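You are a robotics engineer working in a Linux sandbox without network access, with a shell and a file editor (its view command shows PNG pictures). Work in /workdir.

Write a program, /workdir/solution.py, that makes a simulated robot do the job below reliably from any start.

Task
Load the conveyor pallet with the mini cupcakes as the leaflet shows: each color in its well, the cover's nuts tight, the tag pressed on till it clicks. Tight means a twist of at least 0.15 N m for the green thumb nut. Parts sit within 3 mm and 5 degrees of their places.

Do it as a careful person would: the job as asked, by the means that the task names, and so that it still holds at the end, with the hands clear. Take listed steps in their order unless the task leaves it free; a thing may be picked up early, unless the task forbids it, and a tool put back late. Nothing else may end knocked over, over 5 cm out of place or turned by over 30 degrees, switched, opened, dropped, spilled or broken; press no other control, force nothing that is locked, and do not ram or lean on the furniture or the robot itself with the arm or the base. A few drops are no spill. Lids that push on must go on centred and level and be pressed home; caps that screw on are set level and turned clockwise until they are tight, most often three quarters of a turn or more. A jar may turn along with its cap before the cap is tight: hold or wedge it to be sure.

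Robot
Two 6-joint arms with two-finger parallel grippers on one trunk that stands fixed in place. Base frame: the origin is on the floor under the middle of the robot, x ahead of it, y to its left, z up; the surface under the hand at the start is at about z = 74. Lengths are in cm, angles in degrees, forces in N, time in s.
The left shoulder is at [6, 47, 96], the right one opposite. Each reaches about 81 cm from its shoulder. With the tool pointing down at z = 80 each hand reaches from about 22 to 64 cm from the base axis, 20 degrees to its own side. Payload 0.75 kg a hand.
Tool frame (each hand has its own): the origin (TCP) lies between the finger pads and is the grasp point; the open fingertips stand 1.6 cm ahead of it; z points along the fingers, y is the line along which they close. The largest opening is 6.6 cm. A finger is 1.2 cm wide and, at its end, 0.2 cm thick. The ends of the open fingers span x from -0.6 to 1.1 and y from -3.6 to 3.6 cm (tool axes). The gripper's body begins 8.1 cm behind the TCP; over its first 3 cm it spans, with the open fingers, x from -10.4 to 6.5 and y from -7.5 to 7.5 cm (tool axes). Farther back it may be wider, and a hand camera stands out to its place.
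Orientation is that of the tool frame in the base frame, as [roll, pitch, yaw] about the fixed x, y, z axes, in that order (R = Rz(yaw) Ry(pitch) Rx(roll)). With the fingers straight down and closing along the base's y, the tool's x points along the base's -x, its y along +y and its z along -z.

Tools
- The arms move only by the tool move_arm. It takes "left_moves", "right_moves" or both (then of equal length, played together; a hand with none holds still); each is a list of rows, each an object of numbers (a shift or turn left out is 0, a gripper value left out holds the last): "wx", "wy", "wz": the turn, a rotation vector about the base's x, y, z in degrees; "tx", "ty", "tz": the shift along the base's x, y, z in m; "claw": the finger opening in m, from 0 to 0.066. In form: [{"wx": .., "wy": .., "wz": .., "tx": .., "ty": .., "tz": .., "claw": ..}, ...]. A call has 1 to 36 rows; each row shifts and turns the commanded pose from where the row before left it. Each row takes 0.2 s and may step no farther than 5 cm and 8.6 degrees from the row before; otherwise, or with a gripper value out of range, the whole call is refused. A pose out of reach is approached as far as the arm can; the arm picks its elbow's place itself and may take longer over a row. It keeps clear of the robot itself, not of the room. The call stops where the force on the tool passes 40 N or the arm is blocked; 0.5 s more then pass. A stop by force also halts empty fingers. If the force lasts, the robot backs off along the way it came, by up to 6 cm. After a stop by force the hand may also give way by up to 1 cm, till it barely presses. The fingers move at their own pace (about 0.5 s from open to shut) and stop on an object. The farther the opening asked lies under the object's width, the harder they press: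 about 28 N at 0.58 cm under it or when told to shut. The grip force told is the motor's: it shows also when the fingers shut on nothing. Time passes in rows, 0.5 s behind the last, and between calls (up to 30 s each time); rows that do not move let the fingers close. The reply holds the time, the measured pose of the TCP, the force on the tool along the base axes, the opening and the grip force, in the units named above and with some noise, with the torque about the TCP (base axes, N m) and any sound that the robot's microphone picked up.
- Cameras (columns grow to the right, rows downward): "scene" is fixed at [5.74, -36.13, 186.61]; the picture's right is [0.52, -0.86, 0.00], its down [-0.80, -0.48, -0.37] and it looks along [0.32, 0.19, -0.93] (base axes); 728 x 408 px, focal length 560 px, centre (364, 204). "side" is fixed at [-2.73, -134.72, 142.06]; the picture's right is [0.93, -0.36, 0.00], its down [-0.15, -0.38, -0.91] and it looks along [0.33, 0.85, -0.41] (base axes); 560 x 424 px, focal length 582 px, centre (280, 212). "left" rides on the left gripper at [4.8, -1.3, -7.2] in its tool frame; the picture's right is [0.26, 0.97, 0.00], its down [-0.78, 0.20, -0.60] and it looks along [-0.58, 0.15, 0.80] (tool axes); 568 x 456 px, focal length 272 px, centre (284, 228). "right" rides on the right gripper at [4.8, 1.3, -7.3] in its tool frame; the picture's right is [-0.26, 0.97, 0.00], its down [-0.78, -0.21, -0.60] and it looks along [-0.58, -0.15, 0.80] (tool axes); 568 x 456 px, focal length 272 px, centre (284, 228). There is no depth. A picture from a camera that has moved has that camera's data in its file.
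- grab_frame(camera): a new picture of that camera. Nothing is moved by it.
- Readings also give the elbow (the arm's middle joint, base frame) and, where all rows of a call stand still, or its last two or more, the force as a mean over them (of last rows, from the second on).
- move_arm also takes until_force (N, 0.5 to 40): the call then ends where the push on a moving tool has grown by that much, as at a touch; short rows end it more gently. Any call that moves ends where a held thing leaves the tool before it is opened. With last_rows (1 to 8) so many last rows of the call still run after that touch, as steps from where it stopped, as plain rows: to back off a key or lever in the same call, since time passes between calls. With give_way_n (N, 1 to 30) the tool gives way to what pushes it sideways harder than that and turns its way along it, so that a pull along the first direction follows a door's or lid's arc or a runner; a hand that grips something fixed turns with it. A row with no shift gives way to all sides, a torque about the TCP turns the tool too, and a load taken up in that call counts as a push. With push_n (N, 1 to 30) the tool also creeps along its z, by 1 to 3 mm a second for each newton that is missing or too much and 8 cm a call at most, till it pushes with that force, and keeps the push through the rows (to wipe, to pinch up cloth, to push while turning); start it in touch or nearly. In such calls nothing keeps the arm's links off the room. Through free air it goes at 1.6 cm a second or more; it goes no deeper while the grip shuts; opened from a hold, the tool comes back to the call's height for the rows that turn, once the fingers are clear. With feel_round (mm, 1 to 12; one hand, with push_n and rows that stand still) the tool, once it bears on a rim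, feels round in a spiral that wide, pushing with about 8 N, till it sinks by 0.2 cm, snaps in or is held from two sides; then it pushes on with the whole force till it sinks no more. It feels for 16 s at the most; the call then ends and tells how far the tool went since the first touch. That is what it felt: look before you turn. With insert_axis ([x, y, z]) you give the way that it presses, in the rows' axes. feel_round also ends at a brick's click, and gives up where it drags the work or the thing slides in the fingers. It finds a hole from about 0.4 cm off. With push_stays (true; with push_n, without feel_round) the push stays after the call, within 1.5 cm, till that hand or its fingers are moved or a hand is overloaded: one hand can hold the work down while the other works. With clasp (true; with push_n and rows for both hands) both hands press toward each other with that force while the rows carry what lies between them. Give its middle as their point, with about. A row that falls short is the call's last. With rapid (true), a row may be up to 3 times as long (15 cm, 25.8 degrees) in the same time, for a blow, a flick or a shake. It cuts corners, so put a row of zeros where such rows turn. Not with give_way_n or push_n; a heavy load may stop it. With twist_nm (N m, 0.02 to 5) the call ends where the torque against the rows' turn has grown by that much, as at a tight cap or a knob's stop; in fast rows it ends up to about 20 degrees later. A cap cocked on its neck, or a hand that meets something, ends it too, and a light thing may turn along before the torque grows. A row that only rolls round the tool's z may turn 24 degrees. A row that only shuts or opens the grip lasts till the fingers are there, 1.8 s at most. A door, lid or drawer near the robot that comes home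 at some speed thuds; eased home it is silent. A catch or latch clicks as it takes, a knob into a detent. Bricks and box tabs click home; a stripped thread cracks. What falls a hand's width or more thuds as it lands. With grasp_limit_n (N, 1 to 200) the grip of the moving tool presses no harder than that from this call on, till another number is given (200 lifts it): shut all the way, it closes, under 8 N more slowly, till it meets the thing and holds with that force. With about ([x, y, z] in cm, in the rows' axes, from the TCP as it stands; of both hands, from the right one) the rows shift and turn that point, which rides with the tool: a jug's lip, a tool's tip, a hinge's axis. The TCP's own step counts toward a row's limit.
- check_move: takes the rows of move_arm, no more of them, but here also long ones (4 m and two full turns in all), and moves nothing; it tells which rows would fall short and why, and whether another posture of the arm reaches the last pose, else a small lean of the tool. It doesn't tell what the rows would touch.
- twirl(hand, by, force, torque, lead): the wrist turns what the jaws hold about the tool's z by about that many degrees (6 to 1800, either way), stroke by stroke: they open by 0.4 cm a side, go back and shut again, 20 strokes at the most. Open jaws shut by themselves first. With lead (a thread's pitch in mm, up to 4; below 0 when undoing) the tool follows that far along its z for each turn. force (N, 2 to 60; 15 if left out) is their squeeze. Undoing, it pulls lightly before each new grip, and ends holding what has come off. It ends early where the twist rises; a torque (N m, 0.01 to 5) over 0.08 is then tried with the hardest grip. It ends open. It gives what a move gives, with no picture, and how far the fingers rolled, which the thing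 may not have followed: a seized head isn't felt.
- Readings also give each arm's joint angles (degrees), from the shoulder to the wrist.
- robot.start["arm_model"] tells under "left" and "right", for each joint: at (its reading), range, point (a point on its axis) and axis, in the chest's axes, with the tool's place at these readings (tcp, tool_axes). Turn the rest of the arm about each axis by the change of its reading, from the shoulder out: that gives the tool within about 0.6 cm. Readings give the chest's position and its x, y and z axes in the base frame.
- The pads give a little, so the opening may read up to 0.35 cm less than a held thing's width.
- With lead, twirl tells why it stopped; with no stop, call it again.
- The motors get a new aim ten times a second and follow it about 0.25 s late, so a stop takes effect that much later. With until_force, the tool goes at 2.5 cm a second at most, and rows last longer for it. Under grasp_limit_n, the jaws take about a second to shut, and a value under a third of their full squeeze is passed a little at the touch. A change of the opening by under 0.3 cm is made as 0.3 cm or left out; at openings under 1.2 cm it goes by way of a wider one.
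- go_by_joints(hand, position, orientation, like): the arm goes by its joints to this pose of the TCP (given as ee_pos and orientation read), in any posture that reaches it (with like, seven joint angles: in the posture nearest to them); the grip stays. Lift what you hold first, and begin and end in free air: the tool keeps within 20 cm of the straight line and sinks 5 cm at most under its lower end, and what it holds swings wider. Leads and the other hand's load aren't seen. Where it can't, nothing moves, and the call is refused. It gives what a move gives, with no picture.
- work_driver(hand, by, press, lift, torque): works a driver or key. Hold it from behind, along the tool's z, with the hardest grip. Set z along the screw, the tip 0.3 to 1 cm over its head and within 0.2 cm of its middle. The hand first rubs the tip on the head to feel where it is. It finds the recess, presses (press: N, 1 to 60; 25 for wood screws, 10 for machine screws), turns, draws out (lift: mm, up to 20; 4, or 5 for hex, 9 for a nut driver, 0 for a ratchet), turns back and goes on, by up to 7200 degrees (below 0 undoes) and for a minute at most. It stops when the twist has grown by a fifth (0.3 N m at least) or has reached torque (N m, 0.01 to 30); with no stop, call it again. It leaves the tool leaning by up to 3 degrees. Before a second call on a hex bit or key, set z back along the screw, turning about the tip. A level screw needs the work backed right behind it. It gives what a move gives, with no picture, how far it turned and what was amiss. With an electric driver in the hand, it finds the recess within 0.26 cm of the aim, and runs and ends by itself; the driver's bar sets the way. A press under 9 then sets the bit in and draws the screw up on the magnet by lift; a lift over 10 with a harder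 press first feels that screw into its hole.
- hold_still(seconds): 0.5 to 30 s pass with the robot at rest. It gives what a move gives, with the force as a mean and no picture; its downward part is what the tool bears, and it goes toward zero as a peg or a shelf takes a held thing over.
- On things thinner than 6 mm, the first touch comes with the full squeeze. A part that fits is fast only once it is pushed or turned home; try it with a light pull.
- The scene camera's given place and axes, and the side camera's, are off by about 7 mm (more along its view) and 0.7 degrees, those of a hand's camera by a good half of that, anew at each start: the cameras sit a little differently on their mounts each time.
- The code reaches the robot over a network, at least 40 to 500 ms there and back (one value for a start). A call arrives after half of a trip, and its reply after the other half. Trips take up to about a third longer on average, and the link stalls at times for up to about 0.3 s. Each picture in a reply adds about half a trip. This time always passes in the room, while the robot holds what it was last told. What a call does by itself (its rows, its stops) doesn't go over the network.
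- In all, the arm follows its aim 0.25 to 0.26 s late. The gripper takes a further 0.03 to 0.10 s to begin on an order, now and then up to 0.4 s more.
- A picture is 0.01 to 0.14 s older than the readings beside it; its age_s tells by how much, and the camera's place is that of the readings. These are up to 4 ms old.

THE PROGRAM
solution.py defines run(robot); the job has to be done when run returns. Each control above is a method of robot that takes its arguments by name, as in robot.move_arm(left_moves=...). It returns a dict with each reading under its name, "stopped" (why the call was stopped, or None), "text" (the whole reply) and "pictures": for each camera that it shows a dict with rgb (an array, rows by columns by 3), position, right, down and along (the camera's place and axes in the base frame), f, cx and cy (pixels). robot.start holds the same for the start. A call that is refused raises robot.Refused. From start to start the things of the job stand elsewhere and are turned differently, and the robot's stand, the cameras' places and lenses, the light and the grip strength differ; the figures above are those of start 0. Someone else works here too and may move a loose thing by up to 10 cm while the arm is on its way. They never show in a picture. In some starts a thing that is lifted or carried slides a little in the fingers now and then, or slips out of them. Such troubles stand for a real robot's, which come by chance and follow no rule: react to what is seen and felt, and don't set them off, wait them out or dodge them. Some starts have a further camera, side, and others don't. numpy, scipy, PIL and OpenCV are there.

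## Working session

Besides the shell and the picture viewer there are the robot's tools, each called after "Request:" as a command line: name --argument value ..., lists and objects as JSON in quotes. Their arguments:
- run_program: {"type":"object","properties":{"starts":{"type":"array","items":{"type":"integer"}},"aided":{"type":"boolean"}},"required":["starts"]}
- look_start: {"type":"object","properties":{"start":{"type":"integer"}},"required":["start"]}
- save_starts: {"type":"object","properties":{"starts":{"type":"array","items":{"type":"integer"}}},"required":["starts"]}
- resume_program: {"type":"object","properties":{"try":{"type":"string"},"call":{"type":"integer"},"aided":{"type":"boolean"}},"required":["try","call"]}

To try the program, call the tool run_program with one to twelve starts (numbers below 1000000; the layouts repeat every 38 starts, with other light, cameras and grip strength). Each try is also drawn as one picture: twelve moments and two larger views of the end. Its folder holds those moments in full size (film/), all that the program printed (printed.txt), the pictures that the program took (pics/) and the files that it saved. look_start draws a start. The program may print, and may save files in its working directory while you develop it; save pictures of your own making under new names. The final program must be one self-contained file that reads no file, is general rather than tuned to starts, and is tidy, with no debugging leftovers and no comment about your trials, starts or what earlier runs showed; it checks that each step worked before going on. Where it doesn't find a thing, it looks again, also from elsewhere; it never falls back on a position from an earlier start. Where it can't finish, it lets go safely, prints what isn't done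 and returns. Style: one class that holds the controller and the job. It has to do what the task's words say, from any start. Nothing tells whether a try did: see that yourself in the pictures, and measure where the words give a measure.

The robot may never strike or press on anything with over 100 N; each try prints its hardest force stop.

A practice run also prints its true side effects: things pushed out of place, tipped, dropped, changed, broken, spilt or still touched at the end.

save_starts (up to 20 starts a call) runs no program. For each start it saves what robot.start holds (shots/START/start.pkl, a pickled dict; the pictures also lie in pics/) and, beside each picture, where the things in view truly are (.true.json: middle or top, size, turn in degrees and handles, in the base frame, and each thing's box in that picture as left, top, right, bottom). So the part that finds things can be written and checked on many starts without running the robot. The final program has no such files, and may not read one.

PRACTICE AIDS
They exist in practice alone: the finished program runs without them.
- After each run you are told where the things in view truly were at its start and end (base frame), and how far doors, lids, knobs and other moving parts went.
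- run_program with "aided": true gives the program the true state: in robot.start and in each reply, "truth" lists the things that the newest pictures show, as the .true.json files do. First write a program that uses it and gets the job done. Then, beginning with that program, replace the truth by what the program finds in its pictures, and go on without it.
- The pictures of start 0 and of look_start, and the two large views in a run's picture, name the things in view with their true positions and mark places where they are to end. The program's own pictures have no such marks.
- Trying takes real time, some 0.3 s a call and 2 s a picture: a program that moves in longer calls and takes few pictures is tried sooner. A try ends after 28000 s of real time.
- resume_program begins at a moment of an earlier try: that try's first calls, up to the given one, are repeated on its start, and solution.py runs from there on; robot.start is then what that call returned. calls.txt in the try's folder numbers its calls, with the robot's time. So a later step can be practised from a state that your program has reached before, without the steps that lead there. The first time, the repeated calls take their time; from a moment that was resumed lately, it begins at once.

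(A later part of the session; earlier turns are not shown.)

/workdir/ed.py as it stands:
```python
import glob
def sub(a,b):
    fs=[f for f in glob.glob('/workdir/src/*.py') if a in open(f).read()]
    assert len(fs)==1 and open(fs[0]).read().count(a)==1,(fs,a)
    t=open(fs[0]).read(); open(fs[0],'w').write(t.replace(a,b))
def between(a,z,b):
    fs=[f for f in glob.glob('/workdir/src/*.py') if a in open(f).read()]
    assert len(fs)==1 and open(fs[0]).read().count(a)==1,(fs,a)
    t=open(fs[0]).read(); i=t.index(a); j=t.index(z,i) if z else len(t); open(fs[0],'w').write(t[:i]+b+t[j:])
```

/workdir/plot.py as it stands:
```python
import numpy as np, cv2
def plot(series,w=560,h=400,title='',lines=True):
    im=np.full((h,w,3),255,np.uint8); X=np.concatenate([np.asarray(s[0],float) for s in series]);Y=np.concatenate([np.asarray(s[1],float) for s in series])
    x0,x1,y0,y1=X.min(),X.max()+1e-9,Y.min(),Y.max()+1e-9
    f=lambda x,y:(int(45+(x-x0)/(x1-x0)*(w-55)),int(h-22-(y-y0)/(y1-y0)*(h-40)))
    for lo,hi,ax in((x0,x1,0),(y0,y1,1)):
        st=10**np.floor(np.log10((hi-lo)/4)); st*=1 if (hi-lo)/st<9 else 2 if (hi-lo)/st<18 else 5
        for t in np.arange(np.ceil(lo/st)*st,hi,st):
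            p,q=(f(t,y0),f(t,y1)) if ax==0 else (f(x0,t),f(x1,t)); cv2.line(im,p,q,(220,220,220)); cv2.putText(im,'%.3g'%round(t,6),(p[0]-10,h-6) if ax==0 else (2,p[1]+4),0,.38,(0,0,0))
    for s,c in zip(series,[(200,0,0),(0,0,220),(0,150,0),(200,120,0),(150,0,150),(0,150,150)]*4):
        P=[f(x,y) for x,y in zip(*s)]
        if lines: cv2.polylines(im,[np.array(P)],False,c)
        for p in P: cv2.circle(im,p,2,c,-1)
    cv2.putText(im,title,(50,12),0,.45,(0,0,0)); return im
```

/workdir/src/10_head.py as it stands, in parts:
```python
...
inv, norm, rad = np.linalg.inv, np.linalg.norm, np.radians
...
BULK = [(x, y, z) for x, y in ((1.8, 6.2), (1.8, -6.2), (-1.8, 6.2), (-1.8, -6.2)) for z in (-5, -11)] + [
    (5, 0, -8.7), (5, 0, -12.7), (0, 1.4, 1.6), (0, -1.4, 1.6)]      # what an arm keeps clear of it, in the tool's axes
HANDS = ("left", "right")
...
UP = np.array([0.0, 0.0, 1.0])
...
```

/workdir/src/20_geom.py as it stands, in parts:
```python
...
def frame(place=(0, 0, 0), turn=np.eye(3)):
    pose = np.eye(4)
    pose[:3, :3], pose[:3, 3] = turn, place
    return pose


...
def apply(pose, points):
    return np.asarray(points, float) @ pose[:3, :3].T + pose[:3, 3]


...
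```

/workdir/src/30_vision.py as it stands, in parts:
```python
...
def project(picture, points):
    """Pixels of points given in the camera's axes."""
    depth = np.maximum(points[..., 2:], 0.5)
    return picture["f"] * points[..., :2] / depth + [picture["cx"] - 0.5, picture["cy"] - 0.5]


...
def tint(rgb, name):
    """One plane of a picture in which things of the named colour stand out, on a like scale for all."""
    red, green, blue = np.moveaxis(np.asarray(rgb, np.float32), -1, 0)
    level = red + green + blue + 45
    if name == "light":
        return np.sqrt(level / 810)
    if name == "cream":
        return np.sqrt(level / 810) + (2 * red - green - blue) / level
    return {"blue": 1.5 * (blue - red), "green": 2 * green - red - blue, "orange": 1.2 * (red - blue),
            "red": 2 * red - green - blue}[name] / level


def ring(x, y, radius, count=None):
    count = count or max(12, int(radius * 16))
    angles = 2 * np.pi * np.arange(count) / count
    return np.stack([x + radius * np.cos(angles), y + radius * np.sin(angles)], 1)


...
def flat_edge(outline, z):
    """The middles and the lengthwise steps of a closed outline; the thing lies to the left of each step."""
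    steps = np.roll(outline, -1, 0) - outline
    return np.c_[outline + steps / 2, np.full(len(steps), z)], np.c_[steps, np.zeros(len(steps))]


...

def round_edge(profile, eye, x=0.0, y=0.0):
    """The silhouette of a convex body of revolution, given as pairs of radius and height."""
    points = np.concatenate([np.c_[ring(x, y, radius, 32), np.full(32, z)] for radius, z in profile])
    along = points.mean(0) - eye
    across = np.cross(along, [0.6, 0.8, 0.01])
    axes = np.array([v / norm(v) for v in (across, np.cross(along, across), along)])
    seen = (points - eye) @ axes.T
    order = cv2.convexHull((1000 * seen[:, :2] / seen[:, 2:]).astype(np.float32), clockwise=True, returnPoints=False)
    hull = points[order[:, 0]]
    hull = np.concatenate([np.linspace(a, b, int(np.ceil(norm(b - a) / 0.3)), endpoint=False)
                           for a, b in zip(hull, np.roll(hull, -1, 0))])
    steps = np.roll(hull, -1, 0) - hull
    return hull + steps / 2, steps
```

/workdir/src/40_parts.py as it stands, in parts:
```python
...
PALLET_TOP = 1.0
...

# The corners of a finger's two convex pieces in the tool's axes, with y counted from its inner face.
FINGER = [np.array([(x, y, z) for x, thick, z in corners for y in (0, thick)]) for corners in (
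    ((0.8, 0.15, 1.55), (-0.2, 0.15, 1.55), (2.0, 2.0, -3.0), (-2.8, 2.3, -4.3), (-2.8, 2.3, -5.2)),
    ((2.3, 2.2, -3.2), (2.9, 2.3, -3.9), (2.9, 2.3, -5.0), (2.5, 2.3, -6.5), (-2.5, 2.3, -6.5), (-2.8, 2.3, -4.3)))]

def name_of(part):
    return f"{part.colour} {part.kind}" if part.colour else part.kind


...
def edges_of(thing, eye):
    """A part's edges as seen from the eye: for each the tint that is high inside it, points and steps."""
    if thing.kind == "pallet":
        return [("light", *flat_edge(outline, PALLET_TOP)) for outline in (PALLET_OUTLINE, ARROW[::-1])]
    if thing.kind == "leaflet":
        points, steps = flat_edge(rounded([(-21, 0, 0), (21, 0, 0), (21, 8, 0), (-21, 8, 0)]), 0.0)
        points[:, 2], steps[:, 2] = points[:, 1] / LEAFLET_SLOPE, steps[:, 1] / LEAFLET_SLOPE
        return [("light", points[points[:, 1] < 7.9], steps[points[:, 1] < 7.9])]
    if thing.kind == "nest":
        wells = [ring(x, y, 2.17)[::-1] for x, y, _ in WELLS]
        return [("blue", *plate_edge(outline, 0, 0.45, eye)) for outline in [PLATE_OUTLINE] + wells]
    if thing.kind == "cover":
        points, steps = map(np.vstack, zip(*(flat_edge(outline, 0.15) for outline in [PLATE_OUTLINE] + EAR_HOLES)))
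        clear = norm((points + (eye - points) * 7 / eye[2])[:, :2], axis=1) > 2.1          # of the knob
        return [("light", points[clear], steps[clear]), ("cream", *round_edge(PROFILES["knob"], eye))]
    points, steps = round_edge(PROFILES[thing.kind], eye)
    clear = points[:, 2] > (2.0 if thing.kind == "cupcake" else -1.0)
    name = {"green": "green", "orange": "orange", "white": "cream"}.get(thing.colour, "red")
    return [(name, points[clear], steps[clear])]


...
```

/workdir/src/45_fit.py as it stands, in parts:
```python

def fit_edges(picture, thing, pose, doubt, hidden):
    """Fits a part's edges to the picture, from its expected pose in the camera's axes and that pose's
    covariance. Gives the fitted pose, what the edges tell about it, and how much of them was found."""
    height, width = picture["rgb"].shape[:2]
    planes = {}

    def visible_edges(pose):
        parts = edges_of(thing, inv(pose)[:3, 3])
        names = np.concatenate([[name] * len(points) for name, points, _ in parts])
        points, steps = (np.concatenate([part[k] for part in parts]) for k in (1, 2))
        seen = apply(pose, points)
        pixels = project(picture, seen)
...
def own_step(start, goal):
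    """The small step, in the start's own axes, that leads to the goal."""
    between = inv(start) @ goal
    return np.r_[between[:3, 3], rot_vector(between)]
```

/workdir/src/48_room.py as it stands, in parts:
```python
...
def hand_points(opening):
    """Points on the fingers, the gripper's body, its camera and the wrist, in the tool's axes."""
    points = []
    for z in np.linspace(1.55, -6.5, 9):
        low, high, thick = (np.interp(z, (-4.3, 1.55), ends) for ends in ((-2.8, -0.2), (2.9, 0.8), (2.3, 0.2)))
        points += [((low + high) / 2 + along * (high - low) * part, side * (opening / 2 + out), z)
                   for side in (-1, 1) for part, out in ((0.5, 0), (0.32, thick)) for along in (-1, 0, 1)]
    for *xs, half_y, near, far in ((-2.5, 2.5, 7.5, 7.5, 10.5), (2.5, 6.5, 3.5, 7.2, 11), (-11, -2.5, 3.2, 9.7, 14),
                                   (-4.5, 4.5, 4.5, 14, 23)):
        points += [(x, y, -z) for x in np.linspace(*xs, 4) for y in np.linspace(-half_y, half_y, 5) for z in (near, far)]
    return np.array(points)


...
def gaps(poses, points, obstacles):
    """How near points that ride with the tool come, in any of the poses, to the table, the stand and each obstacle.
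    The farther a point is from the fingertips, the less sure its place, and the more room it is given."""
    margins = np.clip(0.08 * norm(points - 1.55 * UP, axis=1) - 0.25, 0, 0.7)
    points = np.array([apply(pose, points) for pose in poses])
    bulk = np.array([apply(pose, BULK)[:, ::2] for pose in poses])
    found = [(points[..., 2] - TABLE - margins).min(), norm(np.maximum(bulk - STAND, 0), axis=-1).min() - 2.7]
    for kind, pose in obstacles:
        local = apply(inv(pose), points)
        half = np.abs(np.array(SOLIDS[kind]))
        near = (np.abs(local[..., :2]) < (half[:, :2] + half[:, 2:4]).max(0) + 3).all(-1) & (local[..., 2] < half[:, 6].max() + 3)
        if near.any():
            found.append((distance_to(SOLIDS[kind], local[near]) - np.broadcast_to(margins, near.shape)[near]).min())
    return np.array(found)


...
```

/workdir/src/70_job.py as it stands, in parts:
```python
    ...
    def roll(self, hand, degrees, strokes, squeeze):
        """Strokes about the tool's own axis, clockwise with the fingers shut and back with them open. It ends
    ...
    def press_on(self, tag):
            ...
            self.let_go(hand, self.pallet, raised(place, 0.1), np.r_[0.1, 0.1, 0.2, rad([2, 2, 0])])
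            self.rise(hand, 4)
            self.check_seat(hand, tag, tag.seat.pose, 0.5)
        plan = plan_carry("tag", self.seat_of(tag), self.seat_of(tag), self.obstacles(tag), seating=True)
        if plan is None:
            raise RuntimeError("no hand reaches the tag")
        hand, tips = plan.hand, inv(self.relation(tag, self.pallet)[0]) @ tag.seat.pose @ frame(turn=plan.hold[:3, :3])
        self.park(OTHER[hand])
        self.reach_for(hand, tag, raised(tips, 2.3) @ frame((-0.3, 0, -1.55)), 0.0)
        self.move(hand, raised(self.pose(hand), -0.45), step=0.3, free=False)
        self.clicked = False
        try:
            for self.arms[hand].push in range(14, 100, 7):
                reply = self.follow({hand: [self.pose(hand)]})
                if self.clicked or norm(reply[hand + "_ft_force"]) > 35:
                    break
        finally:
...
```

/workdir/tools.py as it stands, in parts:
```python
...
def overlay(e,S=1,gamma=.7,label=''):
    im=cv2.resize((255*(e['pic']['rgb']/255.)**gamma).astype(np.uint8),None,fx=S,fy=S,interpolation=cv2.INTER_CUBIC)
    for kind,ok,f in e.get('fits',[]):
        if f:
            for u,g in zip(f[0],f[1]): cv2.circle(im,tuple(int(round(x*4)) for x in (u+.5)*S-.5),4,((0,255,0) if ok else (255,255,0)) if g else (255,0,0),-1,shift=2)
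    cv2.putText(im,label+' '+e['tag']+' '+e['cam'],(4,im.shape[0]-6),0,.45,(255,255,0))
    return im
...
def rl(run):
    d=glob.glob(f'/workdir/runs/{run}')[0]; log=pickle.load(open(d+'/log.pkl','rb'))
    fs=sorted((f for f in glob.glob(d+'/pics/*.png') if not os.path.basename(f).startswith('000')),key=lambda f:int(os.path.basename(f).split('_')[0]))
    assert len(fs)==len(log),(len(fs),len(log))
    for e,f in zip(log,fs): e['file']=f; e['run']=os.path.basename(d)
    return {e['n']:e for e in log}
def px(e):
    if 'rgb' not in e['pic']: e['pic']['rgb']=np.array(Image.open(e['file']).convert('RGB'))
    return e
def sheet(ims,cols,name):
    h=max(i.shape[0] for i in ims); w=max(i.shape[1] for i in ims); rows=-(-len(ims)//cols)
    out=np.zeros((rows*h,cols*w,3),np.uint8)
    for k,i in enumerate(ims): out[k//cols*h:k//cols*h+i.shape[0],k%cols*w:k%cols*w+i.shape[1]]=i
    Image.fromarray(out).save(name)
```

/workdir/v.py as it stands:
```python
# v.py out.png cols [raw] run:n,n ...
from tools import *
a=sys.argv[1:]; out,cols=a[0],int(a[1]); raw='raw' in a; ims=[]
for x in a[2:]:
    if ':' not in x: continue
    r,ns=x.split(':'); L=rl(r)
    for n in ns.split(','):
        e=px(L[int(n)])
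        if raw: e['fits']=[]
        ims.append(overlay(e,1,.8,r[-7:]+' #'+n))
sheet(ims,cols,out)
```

View /workdir/v/a.png

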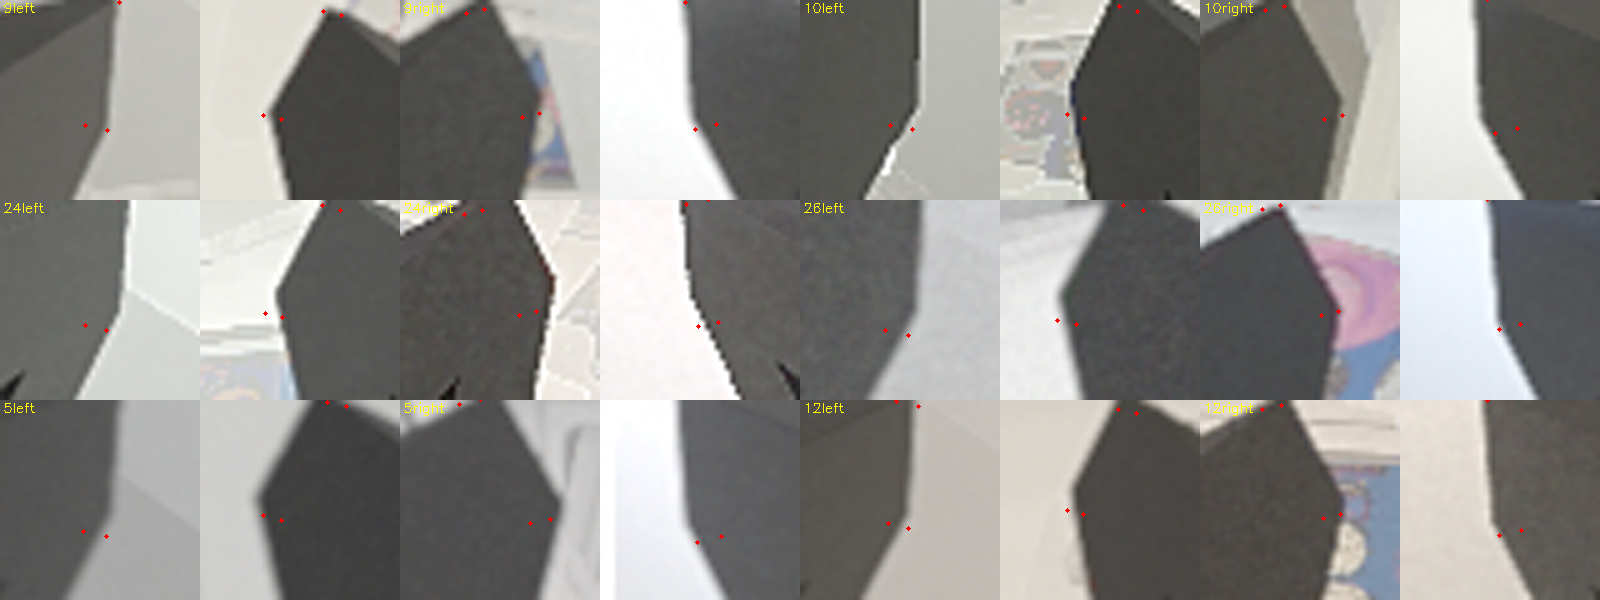

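```bash
cd /workdir && cat > t.py <<'E'
from ed import *
between('def round_edge(profile','\n\n\ndef fit_edges' if False else None,'''def round_edge(profile, eye):
    """The silhouette of a convex body of revolution, given as pairs of radius and height."""
    return hull_edge(np.concatenate([np.c_[ring(0, 0, radius, 32), np.full(32, z)] for radius, z in profile]), eye)


def hull_edge(points, eye):
    """The silhouette of the convex body that the points span."""
    along = points.mean(0) - eye
    across = np.cross(along, [0.6, 0.8, 0.01])
    axes = np.array([v / norm(v) for v in (across, np.cross(along, across), along)])
    seen = (points - eye) @ axes.T
    order = cv2.convexHull((1000 * seen[:, :2] / seen[:, 2:]).astype(np.float32), clockwise=True, returnPoints=False)
    hull = points[order[:, 0]]
    hull = np.concatenate([np.linspace(a, b, int(np.ceil(norm(b - a) / 0.3)), endpoint=False)
                           for a, b in zip(hull, np.roll(hull, -1, 0))])
    steps = np.roll(hull, -1, 0) - hull
    return hull + steps / 2, steps

''')
sub('''    if name == "cream":
''','''    if name == "dark":
        return -np.sqrt(level / 810)
    if name == "cream":
''')
sub('''    if thing.kind == "pallet":
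        return [("light", *flat_edge(outline, PALLET_TOP))''','''    if thing.kind == "fingers":
        edges = [hull_edge((FINGER[0] + [0, thing.opening / 2, 0]) * [1, side, 1], eye) for side in (-1, 1)]
        return [("dark", points[points[:, 2] > 0], steps[points[:, 2] > 0]) for points, steps in edges]
    if thing.kind == "pallet":
        return [("light", *flat_edge(outline, PALLET_TOP))''')
E
python3 t.py; cat > ff.py <<'E'
from tools import *
import tools
D=[]
for run in ('024_start9','024_start10','024_start24','024_start26','024_start5','024_start12','021_start7','021_start9','021_start10','021_start24'):
    L=rl(run)
    for hand in HANDS:
        es=[px(e) for e in L.values() if e['cam']==hand and e['tag'].startswith('calib')]
        last=[e for e in L.values() if e['cam']==hand][-1]
        D.append((run,hand,es,inv(last['tools'][hand])@last['eye'],inv(es[-1]['tools'][hand])@es[-1]['eye']))
def fit(pic,opening,mount):
    t=SimpleNamespace(kind='fingers',opening=opening,colour=None)
    return fit_edges(pic,t,inv(mount),np.diag(np.r_[.3,.3,.3,rad([.01]*3)]**2),lambda p,q,r:np.zeros(len(p),bool))
if __name__=='__main__':
    ims=[];O=[]
    for run,hand,es,mount,m0 in D:
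        fs=[fit(e['pic'],e['opening'][hand],mount) for e in es]
        o=np.array([own_step(inv(mount),f.pose)[:3] for f in fs]); O.append(np.median(o,0))
        print(run,hand,np.median(o,0),o.std(0),np.array([f.part for f in fs]),int(fs[0].length),(m0-mount)[:3,3])
    print(np.mean(O,0),np.std(O,0))
    for run,hand,es,mount,m0 in D[:4]:
        e=es[-1]; f=fit(e['pic'],e['opening'][hand],mount); e['fits']=[('f',True,(f.edge.pixels,f.good))]; ims.append(overlay(e,3,.6)[300:800,300:1400])
    sheet(ims,2,'v/a.png')
E
python3 ff.py
```

```text
024_start9 left [ 0.01  0.   -0.03] [0.   0.   0.01] [0.65 0.65 0.68 0.65 0.58] 228 [0. 0. 0.]
024_start9 right [-0.01  0.02  0.15] [0.04 0.02 0.11] [0.59 0.59 0.52 0.63 0.57] 218 [ 0.02 -0.01  0.  ]
024_start10 left [ 0.1  -0.01  0.15] [0. 0. 0.] [0.62 0.62 0.65 0.63 0.62] 224 [0.01 0.03 0.  ]
024_start10 right [-0.03 -0.04  0.21] [0.01 0.02 0.04] [0.71 0.62 0.59 0.56 0.61] 227 [ 0.01  0.09 -0.01]
024_start24 left [0.09 0.06 0.12] [0.   0.   0.01] [0.66 0.59 0.69 0.66 0.69] 218 [-0.04 -0.04  0.19]
024_start24 right [-0.03  0.06  0.46] [0.01 0.01 0.03] [0.63 0.65 0.6  0.64 0.6 ] 200 [ 0.04 -0.05  0.07]
024_start26 left [ 0.04 -0.    0.17] [0.01 0.   0.02] [0.61 0.69 0.56 0.55 0.55] 246 [ 0.    0.02 -0.08]
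024_start26 right [-0.04  0.01  0.05] [0.   0.01 0.01] [0.6  0.57 0.57 0.57 0.56] 222 [-0.01  0.01  0.04]
024_start5 left [-0.01 -0.03  0.18] [0.13 0.12 0.44] [0.46 0.35 0.64 0.46 0.64] 232 [0.02 0.04 0.11]
024_start5 right [-0.08  0.01  0.27] [0.06 0.03 0.2 ] [0.55 0.44 0.49 0.55 0.54] 248 [ 0.05  0.05 -0.15]
024_start12 left [ 0.08 -0.02  0.04] [0.1  0.11 0.25] [0.51 0.43 0.62 0.57 0.52] 209 [-0.06  0.    0.29]
024_start12 right [-0.03  0.    0.18] [0.01 0.   0.01] [0.58 0.59 0.55 0.63 0.62] 221 [ 0.04 -0.03  0.16]
021_start7 left [0.03 0.01 0.1 ] [0.   0.   0.01] [0.62 0.59 0.58 0.59 0.58] 214 [0.06 0.   0.1 ]
021_start7 right [-0.03 -0.01  0.15] [0.01 0.   0.  ] [0.63 0.62 0.62 0.66 0.65] 219 [ 0.02 -0.01  0.03]
021_start9 left [ 0.01 -0.07  0.26] [0.02 0.01 0.06] [0.59 0.68 0.58 0.57 0.52] 228 [ 0.02  0.07 -0.25]
021_start9 right [-0.03 -0.01  0.08] [0.04 0.03 0.12] [0.59 0.61 0.55 0.54 0.57] 218 [0.04 0.02 0.06]
021_start10 left [0.03 0.05 0.14] [0.   0.01 0.01] [0.58 0.65 0.65 0.61 0.62] 224 [ 0.05 -0.02 -0.09]
021_start10 right [-0.01 -0.01  0.07] [0.   0.   0.01] [0.68 0.59 0.57 0.64 0.68] 227 [0.01 0.05 0.09]
021_start24 left [ 0.12 -0.    0.23] [0.   0.   0.01] [0.65 0.62 0.65 0.66 0.68] 218 [-0.06  0.    0.05]
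021_start24 right [-0.01 -0.02  0.22] [0.   0.01 0.01] [0.65 0.68 0.65 0.58 0.64] 200 [-0.    0.04  0.32]
[0.01 0.   0.16] [0.05 0.03 0.1 ]
```

View /workdir/v/a.png

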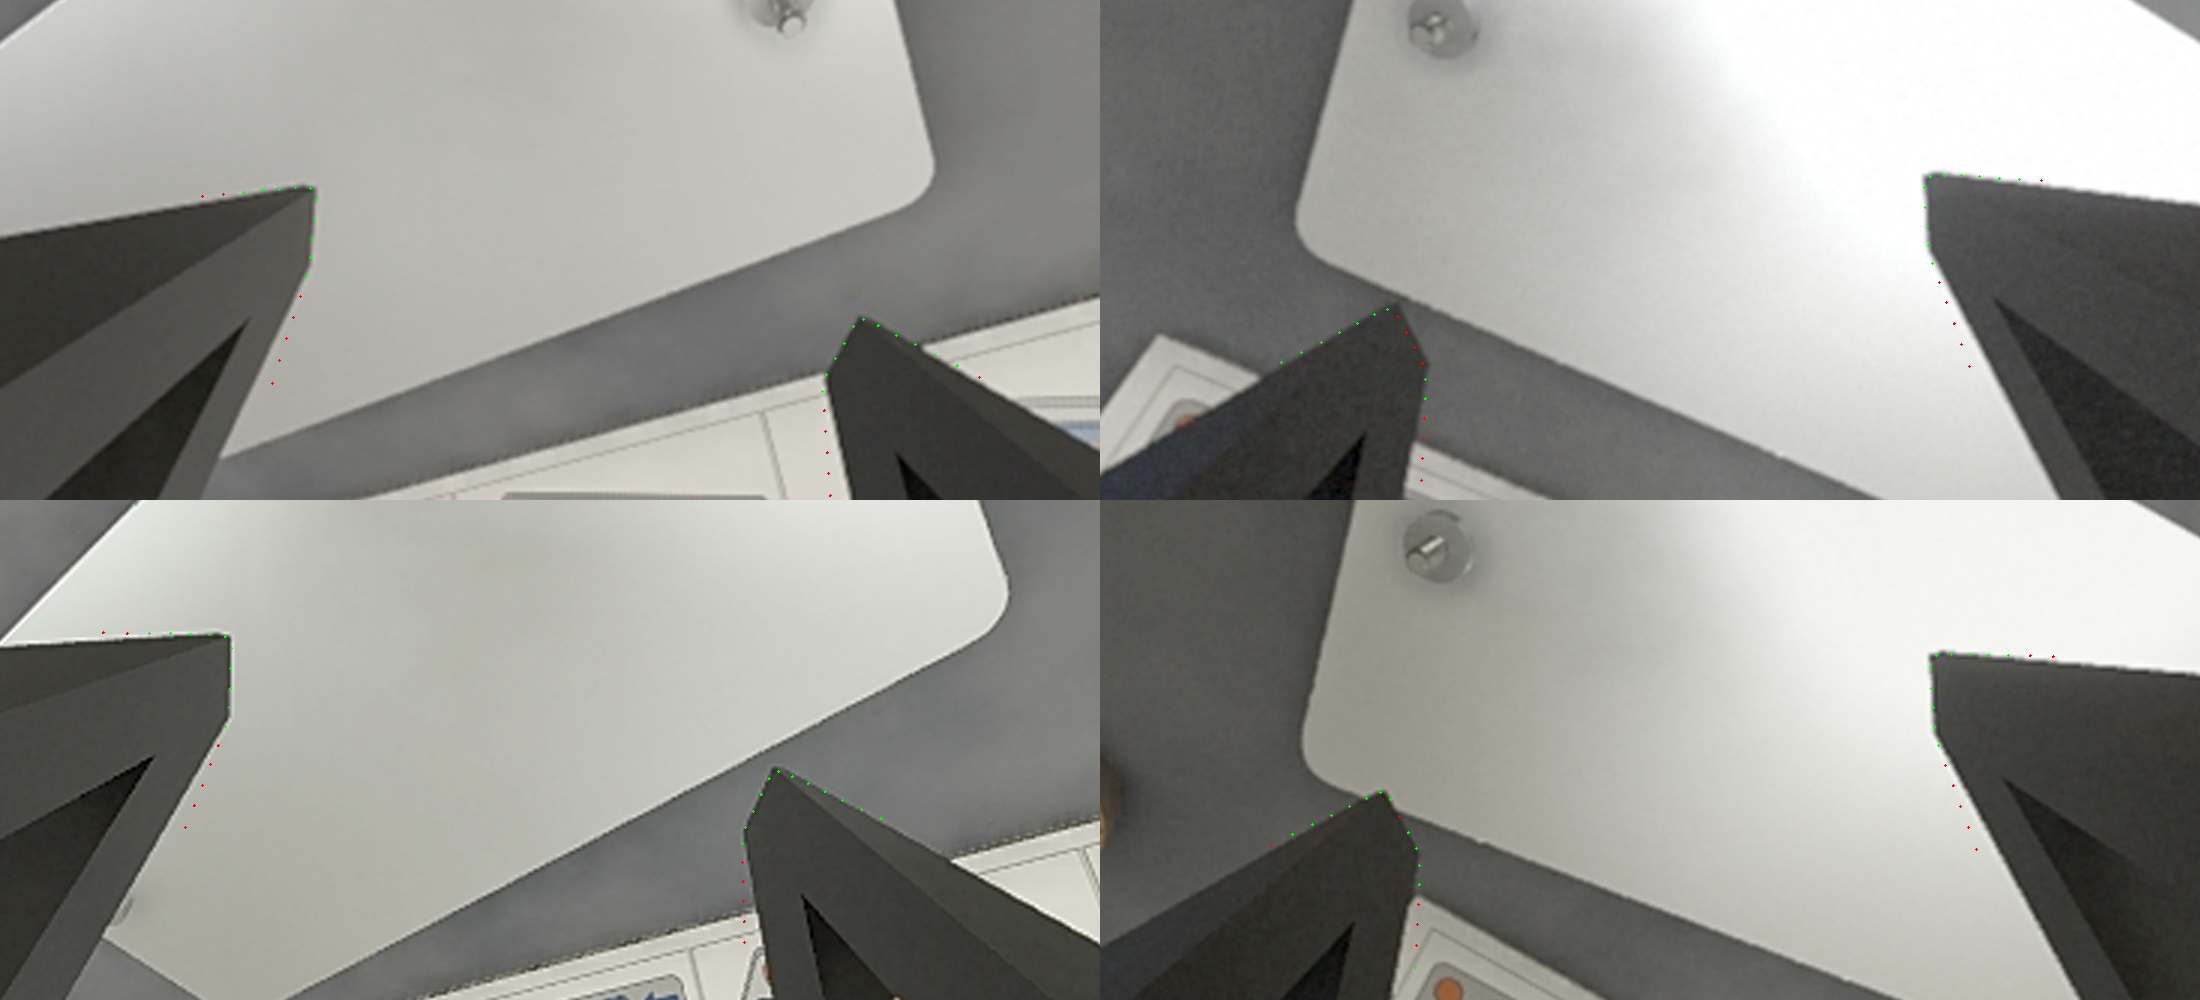

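```bash
cd /workdir && cat > t.py <<'E'
from ff import *
from scipy.optimize import least_squares
def piece(v):
    x1,x0,t,z,xa,ta,xb=v
    return np.array([(x,y,zz) for x,th,zz in ((x1,t,z),(x0,t,z),(xa,ta,-1),(xb,ta,-1)) for y in (0,th)])
v=np.array([.8,-.2,.15,1.7,1.3,1.05,-.8])
for it in range(3):
    tools.FINGER[0]=piece(v); obs=[]
    for i,(run,hand,es,mount,m0) in enumerate(D):
        im=np.max([e['pic']['rgb'] for e in es],0); pic=dict(es[0]['pic'],rgb=im)
        f=fit(pic,6.6,mount); obs.append((pic,f.pose,(f.edge.pixels+(f.miss+f.bias)[:,None]*f.edge.out)[np.abs(f.miss)<3.5],f.part))
    print('part',np.array([o[3] for o in obs]))
    def res(u):
        r=[]
        for i,(pic,pose,P,_) in enumerate(obs):
            M=inv(D[i][3])@frame(u[7+4*i:10+4*i]); d=[]
            for side in (-1,1):
                H=cv2.convexHull(project(pic,apply(M,(piece(u[:7])+[0,3.3,0])*[1,side,1])).astype(np.float32)*64)
                d.append([cv2.pointPolygonTest(H,(float(x*64),float(y*64)),True)/64 for x,y in P])
            r+=list(np.max(d,0)-u[10+4*i])+list(u[7+4*i:11+4*i]/[.06,.06,.12,.5]*.5)
        return np.array(r)
    from scipy.optimize._numdiff import approx_derivative
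    u=np.r_[v,np.concatenate([np.r_[own_step(inv(D[i][3]),o[1])[:3],0] for i,o in enumerate(obs)])]
    s=least_squares(res,u,lambda u:approx_derivative(res,u,abs_step=.003,method='2-point'),loss='soft_l1',f_scale=.3,max_nfev=12); v=s.x[:7]
    T=s.x[7:].reshape(-1,4); print(v,np.median(np.abs(s.fun)),T.mean(0),T.std(0),T[::2].mean(0),T[1::2].mean(0))
print(T)
E
python3 t.py
```

```text
part [0.89 0.89 0.89 0.93 0.97 0.94 0.95 0.87 0.83 0.72 0.93 0.91 0.89 0.94 0.89 0.89 0.95 0.93 0.94 0.94]
[ 0.84 -0.14  0.14  1.68  1.43  1.15 -0.65] 0.24307594926545928 [ 0.01  0.    0.   -0.07] [0.05 0.04 0.09 0.22] [ 0.05 -0.01 -0.01 -0.02] [-0.03  0.02  0.02 -0.13]
part [0.94 0.97 1.   1.   0.97 0.93 0.97 1.   0.87 0.85 1.   0.97 1.   0.97 0.94 0.97 1.   1.   0.97 1.  ]
[ 0.84 -0.14  0.14  1.69  1.43  1.15 -0.65] 0.24658875059778743 [ 0.01  0.    0.   -0.07] [0.05 0.03 0.09 0.22] [ 0.05 -0.01 -0.01 -0.02] [-0.03  0.02  0.02 -0.12]
part [0.94 0.97 1.   1.   0.97 0.93 0.97 1.   0.84 0.85 1.   0.97 1.   0.97 0.94 0.97 1.   1.   0.97 1.  ]
[ 0.84 -0.14  0.14  1.69  1.43  1.15 -0.65] 0.2498761891948436 [ 0.01  0.    0.   -0.07] [0.05 0.03 0.09 0.22] [ 0.05 -0.01 -0.01 -0.02] [-0.03  0.02  0.02 -0.12]
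[[ 0.01 -0.   -0.18 -0.  ]
 [-0.02  0.02  0.03  0.25]
 [ 0.09 -0.01  0.01 -0.04]
 [-0.03 -0.03  0.04 -0.16]
 [ 0.08  0.04 -0.05 -0.27]
 [-0.04  0.08  0.29 -0.32]
 [ 0.04 -0.01  0.04  0.12]
 [-0.04  0.04 -0.13 -0.14]
 [ 0.   -0.04  0.01 -0.11]
 [-0.08  0.04  0.05 -0.4 ]
 [ 0.07 -0.02 -0.05  0.44]
 [-0.04  0.02  0.01 -0.15]
 [ 0.03 -0.   -0.05  0.16]
 [-0.04 -0.   -0.01 -0.23]
 [ 0.01 -0.07  0.11 -0.07]
 [-0.03 -0.01 -0.05  0.29]
 [ 0.02  0.06 -0.01 -0.06]
 [-0.02  0.01 -0.08 -0.1 ]
 [ 0.12 -0.01  0.05 -0.39]
 [-0.01  0.    0.04 -0.25]]
```

```bash
cd /workdir && cat > t.py <<'E'
from ed import *
between("# The corners of a finger's two convex pieces","\n\ndef name_of",'''# A finger's convex pieces in the tool's axes. Each triple gives x, thickness and z of two corners.
TIP = 1.68
FINGER = [np.array([(x, y, z) for x, thick, z in corners for y in (0, thick)]) for corners in (
    ((0.84, 0.14, TIP), (-0.14, 0.14, TIP), (1.43, 1.15, -1.0), (-0.65, 1.15, -1.0)),
    ((0.8, 0.15, TIP), (-0.2, 0.15, TIP), (2.0, 2.0, -3.0), (-2.8, 2.3, -4.3), (-2.8, 2.3, -5.2)),
    ((2.3, 2.2, -3.2), (2.9, 2.3, -3.9), (2.9, 2.3, -5.0), (2.5, 2.3, -6.5), (-2.5, 2.3, -6.5), (-2.8, 2.3, -4.3)))]
''')
sub('np.linspace(1.55, -6.5, 9)','np.linspace(TIP, -6.5, 9)')
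sub('(-4.3, 1.55)','(-4.3, TIP)')
sub('points - 1.55 * UP','points - TIP * UP')
sub('frame((-0.3, 0, -1.55))','frame((-0.3, 0, -TIP))')
sub('(0, 1.4, 1.6), (0, -1.4, 1.6)]','(0, 1.4, 1.6), (0, -1.4, 1.6)]')
E
python3 t.py; sed -i 's/np.r_\[.3,.3,.3,rad/np.r_[.15,.15,.25,rad/' ff.py; python3 ff.py
```

```text
024_start9 left [ 0.   -0.   -0.16] [0.   0.   0.01] [0.94 0.94 0.94 0.91 0.94] 208 [0. 0. 0.]
024_start9 right [-0.02  0.02  0.03] [0.   0.   0.01] [1.   1.   0.92 1.   0.97] 198 [ 0.02 -0.01  0.  ]
024_start10 left [ 0.09 -0.01  0.01] [0. 0. 0.] [0.97 1.   1.   1.   1.  ] 203 [0.01 0.03 0.  ]
024_start10 right [-0.03 -0.03  0.08] [0.   0.   0.01] [1.   0.98 1.   1.   1.  ] 206 [ 0.01  0.09 -0.01]
024_start24 left [ 0.08  0.05 -0.02] [0.   0.   0.02] [0.97 0.94 0.97 0.97 0.97] 197 [-0.04 -0.04  0.19]
024_start24 right [-0.04  0.07  0.3 ] [0.01 0.   0.02] [1.   1.   0.97 1.   0.87] 182 [ 0.04 -0.05  0.07]
024_start26 left [ 0.04 -0.01  0.05] [0. 0. 0.] [0.97 0.97 0.97 1.   0.97] 223 [ 0.    0.02 -0.08]
024_start26 right [-0.05  0.04 -0.11] [0.   0.   0.01] [1.   0.91 0.94 1.   0.97] 203 [-0.01  0.01  0.04]
024_start5 left [-0.01 -0.05  0.01] [0.02 0.03 0.06] [0.93 0.61 0.88 0.85 0.97] 212 [0.02 0.04 0.11]
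024_start5 right [-0.09  0.04  0.09] [0.01 0.01 0.02] [0.87 0.61 0.67 0.83 0.87] 226 [ 0.05  0.05 -0.15]
024_start12 left [ 0.07 -0.02 -0.07] [0.   0.   0.01] [1.   0.83 0.94 1.   0.87] 189 [-0.06  0.    0.29]
024_start12 right [-0.04  0.02  0.04] [0.   0.   0.01] [0.97 0.94 0.97 1.   1.  ] 199 [ 0.04 -0.03  0.16]
021_start7 left [ 0.03 -0.   -0.05] [0.   0.   0.01] [0.97 1.   1.   1.   0.97] 194 [0.06 0.   0.1 ]
021_start7 right [-0.04 -0.01  0.01] [0. 0. 0.] [0.97 0.97 0.97 0.92 0.97] 198 [ 0.02 -0.01  0.03]
021_start9 left [ 0.   -0.07  0.13] [0.   0.   0.01] [0.94 0.97 0.94 0.94 0.94] 208 [ 0.02  0.07 -0.25]
021_start9 right [-0.04 -0.01 -0.05] [0.   0.   0.01] [1.   0.95 0.92 1.   0.95] 198 [0.04 0.02 0.06]
021_start10 left [0.02 0.06 0.  ] [0. 0. 0.] [0.97 1.   1.   0.97 1.  ] 203 [ 0.05 -0.02 -0.09]
021_start10 right [-0.02  0.   -0.06] [0.   0.   0.01] [0.97 1.   1.   1.   0.97] 206 [0.01 0.05 0.09]
021_start24 left [ 0.11 -0.01  0.09] [0.   0.   0.02] [0.97 0.94 0.97 0.97 0.97] 197 [-0.06  0.    0.05]
021_start24 right [-0.02 -0.    0.07] [0.   0.   0.01] [1.   1.   0.97 0.97 1.  ] 181 [-0.    0.04  0.32]
[0.   0.   0.02] [0.05 0.03 0.1 ]
```

```bash
cd /workdir && f(){ grep -B$3 -m1 "$2" runs/024_start$1/log.txt | cut -c1-190 | sed -E 's/ F \[[^]]*\]//'; echo; }; f 24 "FAILED take.*isn't where" 14; f 12 "FAILED take.*isn't where" 6; f 12 "doesn't go over" 62 | grep -v 'pallet ok'
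```

```text
   #47 search scene cover ok p0.98 l446 s0 true [38.5, 38.2, 77.9] tilt 0 off [-0.27  0.45  0.  ]
   #47 search scene pink cupcake ok p0.92 l63 s1 true [31.1, -23.3, 76.6] tilt 0 off [-0.12  0.09  0.1 ]
   #47 search scene white cupcake ok p1.00 l63 s0 true [32.7, -14.1, 76.7] tilt 0 off [-0.34  0.36 -0.  ]
   #47 search scene brown cupcake ok p1.00 l63 s0 true [31.8, 0.1, 76.7] tilt 0 off [-0.37  0.47 -0.  ]
   #47 search scene white cupcake ok p1.00 l63 s0 true [30.8, 17.2, 76.7] tilt 0 off [-0.44  0.56 -0.  ]
   #47 search scene brown cupcake ok p1.00 l64 s0 true [24.3, -4.6, 76.7] tilt 0 off [-0.25  0.4  -0.  ]
   #47 search scene pink cupcake ok p1.00 l63 s0 true [40.9, -25.0, 76.7] tilt 0 off [-0.21  0.45  0.  ]
   #47 search scene green nut ok p1.00 l39 s0 true [53.2, 15.8, 74.8] tilt 0 off [-0.27  0.49  0.  ]
   #47 search scene green nut ok p1.00 l39 s0 true [41.0, 16.4, 74.8] tilt 0 off [-0.27  0.41  0.  ]
   #47 search scene orange tag ok p1.00 l37 s0 true [47.6, -24.7, 74.9] tilt 0 off [-0.24  0.42  0.  ]
== seat_cupcake t262 pink cupcake
== take t262 pink cupcake right lean 18 cost 3.5
t269 travel<reach_for<take right [ 29.58 -25.64  85.93] err [-0.23 -0.02  0.01] [ 0.   0.3 -0.2] w 5.81 
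   #48 reach_for right pink cupcake BAD p0.00 l171 s0 true [26.8, -16.5, 76.6] tilt 0 off [ 4.18 -6.71  0.1 ]
== FAILED take RuntimeError("the pink cupcake isn't where it should be")

   #95 check_seat left white cupcake ok p0.85 l297 s0 true [40.0, 3.0, 77.9] tilt 0 off [-0.19  0.45  0.  ] rel [-6.69 -3.45  1.19] tl 0.2
== seat_cupcake t446 pink cupcake
== take t446 pink cupcake right lean 0 cost 2.3
t452 travel<park<take left [  1.   19.5 100. ] err [-0.09  0.21 -0.01] [ 0.3  0.3 -0. ] w 5.8 
t457 travel<reach_for<take right [ 46.26 -24.4   86.2 ] err [0.13 0.04 0.06] [-0.1  0.1  0. ] w 5.8 
   #96 reach_for right pink cupcake BAD p0.02 l244 s0 true [53.6, -27.0, 76.7] tilt 0 off [-7.56  2.48  0.  ]
== FAILED take RuntimeError("the pink cupcake isn't where it should be")

   #120 ear_height left nest BAD p0.48 l497 s2 true [43.4, -3.6, 77.8] tilt 1 off [ 0.11  0.32 -0.08] rel [ 0.02 -0.02  1.92] tl 0.5
   #121 ear_height right nest ok p0.80 l548 s2 true [43.4, -3.6, 77.8] tilt 1 off [ 0.1   0.34 -0.08] rel [ 0.   -0.02  1.92] tl 0.5
   #121 ear_height right cover ok p0.74 l457 s1 true [43.5, -3.7, 81.3] tilt 4 off [-0.07 -0.07  0.07] rel [ 2.71 -0.36  7.6 ] tl 2.5
t588 settle<fit_plate<fill left [43.61 -2.7  86.21] err [0.12 0.09 0.04] [-0.1  0.2 -0. ] w 3.07 
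t590 settle<fit_plate<fill left [43.61 -2.7  86.21] err [ 0.12  0.05 -0.14] [-0.  -0.3  0.3] w 3.07 
t591 settle<fit_plate<fill left [43.61 -2.7  86.21] err [-0.04  0.04  0.02] [ 0.   0.2 -0.1] w 3.07 
   #122 ear_height left nest BAD p0.47 l486 s1 true [43.4, -3.6, 77.8] tilt 0 off [ 0.1   0.34 -0.08] rel [ 0.   -0.02  1.92] tl 0.5
   #123 ear_height right nest ok p0.72 l555 s1 true [43.4, -3.6, 77.8] tilt 0 off [ 0.09  0.34 -0.08] rel [-0.   -0.03  1.92] tl 0.5
   #123 ear_height right cover ok p0.74 l397 s4 true [43.7, -3.3, 81.9] tilt 2 off [-0.09  0.18  0.08] rel [ 2.88 -0.39  7.54] tl 0.8
t599 fit_plate<fill<attempt left [43.56 -2.81 85.11] err [ 0.06  0.33 -0.59] [0.6 0.2 0.2] w 3.07 
   #124 ear_height left nest BAD p0.47 l465 s1 true [43.4, -3.6, 77.8] tilt 0 off [ 0.09  0.34 -0.08] rel [-0.   -0.03  1.92] tl 0.5
   #125 ear_height right nest ok p0.73 l555 s1 true [43.4, -3.6, 77.8] tilt 0 off [ 0.09  0.35 -0.08] rel [-0.01 -0.04  1.92] tl 0.5
   #125 ear_height right cover BAD p0.57 l409 s2 true [43.6, -3.6, 81.4] tilt 3 off [-0.11 -0.04  0.14] rel [ 2.88 -0.39  7.54] tl 0.6
t602 settle<fit_plate<fill left [43.57 -2.81 86.22] err [0.07 0.09 0.18] [ 0.1 -0.2  0.1] w 3.07 
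t604 settle<fit_plate<fill left [43.57 -2.81 86.22] err [ 0.1  -0.07  0.09] [-0.4 -0.3  0. ] w 3.07 
t605 settle<fit_plate<fill left [43.57 -2.81 86.22] err [ 0.09 -0.1   0.12] [-0.3 -0.2  0.3] w 3.07 
t607 settle<fit_plate<fill left [43.57 -2.81 86.22] err [ 0.07 -0.01  0.16] [ 0.  -0.1  0.1] w 3.07 
   #126 ear_height left nest BAD p0.48 l472 s1 true [43.4, -3.6, 77.8] tilt 0 off [ 0.09  0.34 -0.08] rel [-0.01 -0.04  1.92] tl 0.5
   #127 ear_height right nest ok p0.73 l559 s1 true [43.4, -3.6, 77.8] tilt 0 off [ 0.09  0.35 -0.08] rel [-0.01 -0.04  1.92] tl 0.5
   #127 ear_height right cover ok p0.67 l378 s2 true [43.5, -3.3, 81.8] tilt 3 off [-0.08  0.07  0.1 ] rel [ 2.92 -0.43  7.51] tl 0.6
t614 fit_plate<fill<attempt left [43.59 -2.81 85.1 ] err [-0.14  0.21 -0.96] [0.8 0.3 0.1] w 3.07 
   #128 ear_height left nest ok p0.69 l503 s8 true [43.4, -3.6, 77.8] tilt 0 off [ 0.07  0.36 -0.08] rel [-0.02 -0.05  1.92] tl 0.4
   #129 ear_height right nest ok p0.77 l554 s0 true [43.4, -3.6, 77.8] tilt 0 off [ 0.07  0.36 -0.08] rel [-0.02 -0.06  1.92] tl 0.4
   #129 ear_height right cover ok p0.62 l419 s1 true [43.8, -3.6, 81.8] tilt 3 off [-0.08  0.05  0.11] rel [ 3.04 -0.43  7.52] tl 0.7
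t618 settle<fit_plate<fill left [43.58 -2.85 86.27] err [0.01 0.06 0.09] [ 0.2 -0.   0. ] w 3.07 
t619 settle<fit_plate<fill left [43.58 -2.85 86.27] err [-0.01  0.02 -0.05] [ 0.1  0.  -0.1] w 3.07 
   #130 ear_height left nest BAD p0.47 l469 s1 true [43.4, -3.6, 77.8] tilt 0 off [ 0.06  0.36 -0.08] rel [-0.02 -0.06  1.92] tl 0.4
   #131 ear_height right nest ok p0.72 l555 s0 true [43.4, -3.6, 77.8] tilt 0 off [ 0.06  0.37 -0.08] rel [-0.02 -0.06  1.92] tl 0.4
   #131 ear_height right cover ok p0.63 l414 s1 true [43.5, -3.3, 82.0] tilt 3 off [0.01 0.03 0.08] rel [ 3.07 -0.45  7.51] tl 0.3
t627 fit_plate<fill<attempt left [43.58 -2.85 85.16] err [-0.13  0.07 -0.95] [ 0.4  0.3 -0.1] w 3.07 
   #132 ear_height left nest ok p0.74 l464 s4 true [43.4, -3.6, 77.8] tilt 0 off [ 0.05  0.37 -0.08] rel [-0.02 -0.07  1.92] tl 0.4
   #133 ear_height right nest ok p0.77 l556 s0 true [43.4, -3.6, 77.8] tilt 0 off [ 0.05  0.37 -0.08] rel [-0.02 -0.07  1.92] tl 0.4
   #133 ear_height right cover ok p0.71 l416 s2 true [43.8, -3.4, 81.8] tilt 3 off [-0.09  0.05  0.11] rel [ 3.08 -0.45  7.47] tl 0.2
t630 settle<fit_plate<fill left [43.56 -2.82 86.23] err [-0.   -0.05 -0.07] [-0.1  0.1 -0.1] w 3.07 
t632 settle<fit_plate<fill left [43.56 -2.82 86.23] err [ 0.05 -0.05 -0.24] [-0.2 -0.2  0.1] w 3.07 
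t633 settle<fit_plate<fill left [43.56 -2.82 86.23] err [ 0.09 -0.01 -0.17] [-0.1 -0.2  0.4] w 3.07 
t634 settle<fit_plate<fill left [43.56 -2.82 86.23] err [ 0.06 -0.06 -0.01] [-0.1 -0.1  0.1] w 3.07 
   #134 ear_height left nest BAD p0.48 l454 s0 true [43.4, -3.6, 77.8] tilt 0 off [ 0.05  0.37 -0.08] rel [-0.02 -0.07  1.92] tl 0.4
   #135 ear_height right nest ok p0.71 l556 s0 true [43.4, -3.6, 77.8] tilt 0 off [ 0.05  0.37 -0.08] rel [-0.02 -0.07  1.92] tl 0.4
   #135 ear_height right cover ok p0.65 l411 s2 true [43.6, -3.3, 82.0] tilt 3 off [-0.14  0.14  0.08] rel [ 3.11 -0.44  7.44] tl 0.6
t642 fit_plate<fill<attempt left [43.55 -2.82 85.1 ] err [-0.23  0.29 -0.99] [ 1.1  0.5 -0.1] w 3.07 
   #136 ear_height left nest ok p0.80 l451 s1 true [43.4, -3.6, 77.8] tilt 0 off [ 0.06  0.37 -0.08] rel [-0.02 -0.07  1.92] tl 0.4
   #137 ear_height right nest ok p0.75 l557 s0 true [43.4, -3.6, 77.8] tilt 0 off [ 0.06  0.37 -0.08] rel [-0.02 -0.07  1.92] tl 0.4
   #137 ear_height right cover ok p0.66 l429 s3 true [43.8, -3.6, 81.8] tilt 4 off [-0.05 -0.04  0.12] rel [ 3.14 -0.46  7.44] tl 0.9
== FAILED fit_plate RuntimeError("the cover doesn't go over the studs")
```

```bash
cd /workdir && python3 v.py v/a.png 3 024_start12:119,123,131,130,137,156; grep -E ' cover (ok|BAD)|== ' runs/024_start12/log.txt | sed -n '/== fit_plate t5/,/screw_on/p' | sed -E 's/ear_height //; s/ cover//' | cut -c1-170 | sed -n '1,9p;18,50p'
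```

```text
== fit_plate t530
== take t530 left lean 18 cost 2.9
   #110 reach_for left ok p0.97 l713 s1 true [61.9, 28.3, 77.9] tilt 0 off [-0.35  0.7   0.  ]
   #111 reach_for left ok p0.85 l779 s1 true [61.9, 28.3, 77.9] tilt 0 off [-0.34  0.69  0.  ]
   #112 reach_for left ok p0.92 l838 s3 true [61.9, 28.3, 77.9] tilt 0 off [-0.36  0.68  0.  ]
   #113 watch left ok p0.91 l687 s2 true [61.6, 28.4, 80.3] tilt 1 off [-0.28  0.57 -0.03] rel [ 2.6  -0.02  7.75] tl 0.8
   #115 right ok p0.79 l223 s1 true [43.6, -3.6, 87.0] tilt 0 off [-0.14  0.19  0.09] rel [ 2.47 -0.3   7.75] tl 2.1
   #117 right ok p0.68 l397 s7 true [43.7, -3.4, 82.2] tilt 2 off [-0.02  0.31 -0.03] rel [ 2.49 -0.23  7.79] tl 1.5
   #119 right ok p0.73 l387 s1 true [43.5, -3.3, 82.0] tilt 2 off [-0.09  0.18  0.07] rel [ 2.58 -0.41  7.52] tl 1.7
   #137 right ok p0.66 l429 s3 true [43.8, -3.6, 81.8] tilt 4 off [-0.05 -0.04  0.12] rel [ 3.14 -0.46  7.44] tl 0.9
== FAILED fit_plate RuntimeError("the doesn't go over the studs")
== MISHAP the doesn't go over the studs
== WITHDRAW
   #138 withdraw left ok p0.75 l647 s5 true [61.6, 28.7, 79.7] tilt 3 off [-0.25  0.63  0.07] rel [ 3.58 -0.1   7.76] tl 3.1
== survey t676
   #139 search scene ok p0.86 l421 s0 true [61.7, 28.3, 77.9] tilt 0 off [-0.28  0.64  0.  ]
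== fit_plate t676
== take t676 left lean 18 cost 2.9
   #140 reach_for left ok p0.97 l705 s1 true [61.7, 28.3, 77.9] tilt 0 off [-0.26  0.62  0.  ]
   #141 reach_for left ok p0.84 l776 s1 true [61.7, 28.3, 77.9] tilt 0 off [-0.25  0.62  0.  ]
   #142 reach_for left ok p0.91 l835 s2 true [61.7, 28.3, 77.9] tilt 0 off [-0.24  0.6   0.  ]
   #143 watch left ok p0.80 l700 s15 true [61.6, 28.4, 79.8] tilt 1 off [-0.4   0.55  0.27] rel [ 2.67 -0.12  8.04] tl 0.5
   #145 right ok p0.82 l258 s9 true [43.7, -3.8, 86.5] tilt 0 off [ 0.02  0.53 -0.29] rel [ 2.92 -0.13  8.89] tl 1.2
   #147 right BAD p0.54 l382 s1 true [43.4, -3.7, 82.6] tilt 1 off [ 0.04  0.48 -0.23] rel [ 2.92 -0.13  8.9 ] tl 0.6
   #149 right ok p0.89 l401 s1 true [43.6, -3.9, 82.3] tilt 1 off [0.09 0.36 0.01] rel [ 2.66 -0.09  8.76] tl 1.2
   #151 right ok p0.91 l387 s0 true [43.5, -3.7, 80.9] tilt 0 off [0.11 0.38 0.05] rel [ 2.64 -0.09  8.75] tl 0.2
   #153 right ok p0.76 l382 s10 true [43.5, -3.6, 80.6] tilt 0 off [ 0.16  0.23 -0.1 ] rel [ 2.63 -0.06  8.8 ] tl 0.7
   #154 check_seat right ok p0.70 l324 s1 true [43.4, -3.6, 80.5] tilt 0 off [ 0.15  0.29 -0.19] rel [ 0.02 -0.    2.41] tl 0.2
== screw_on t742 green nut
```

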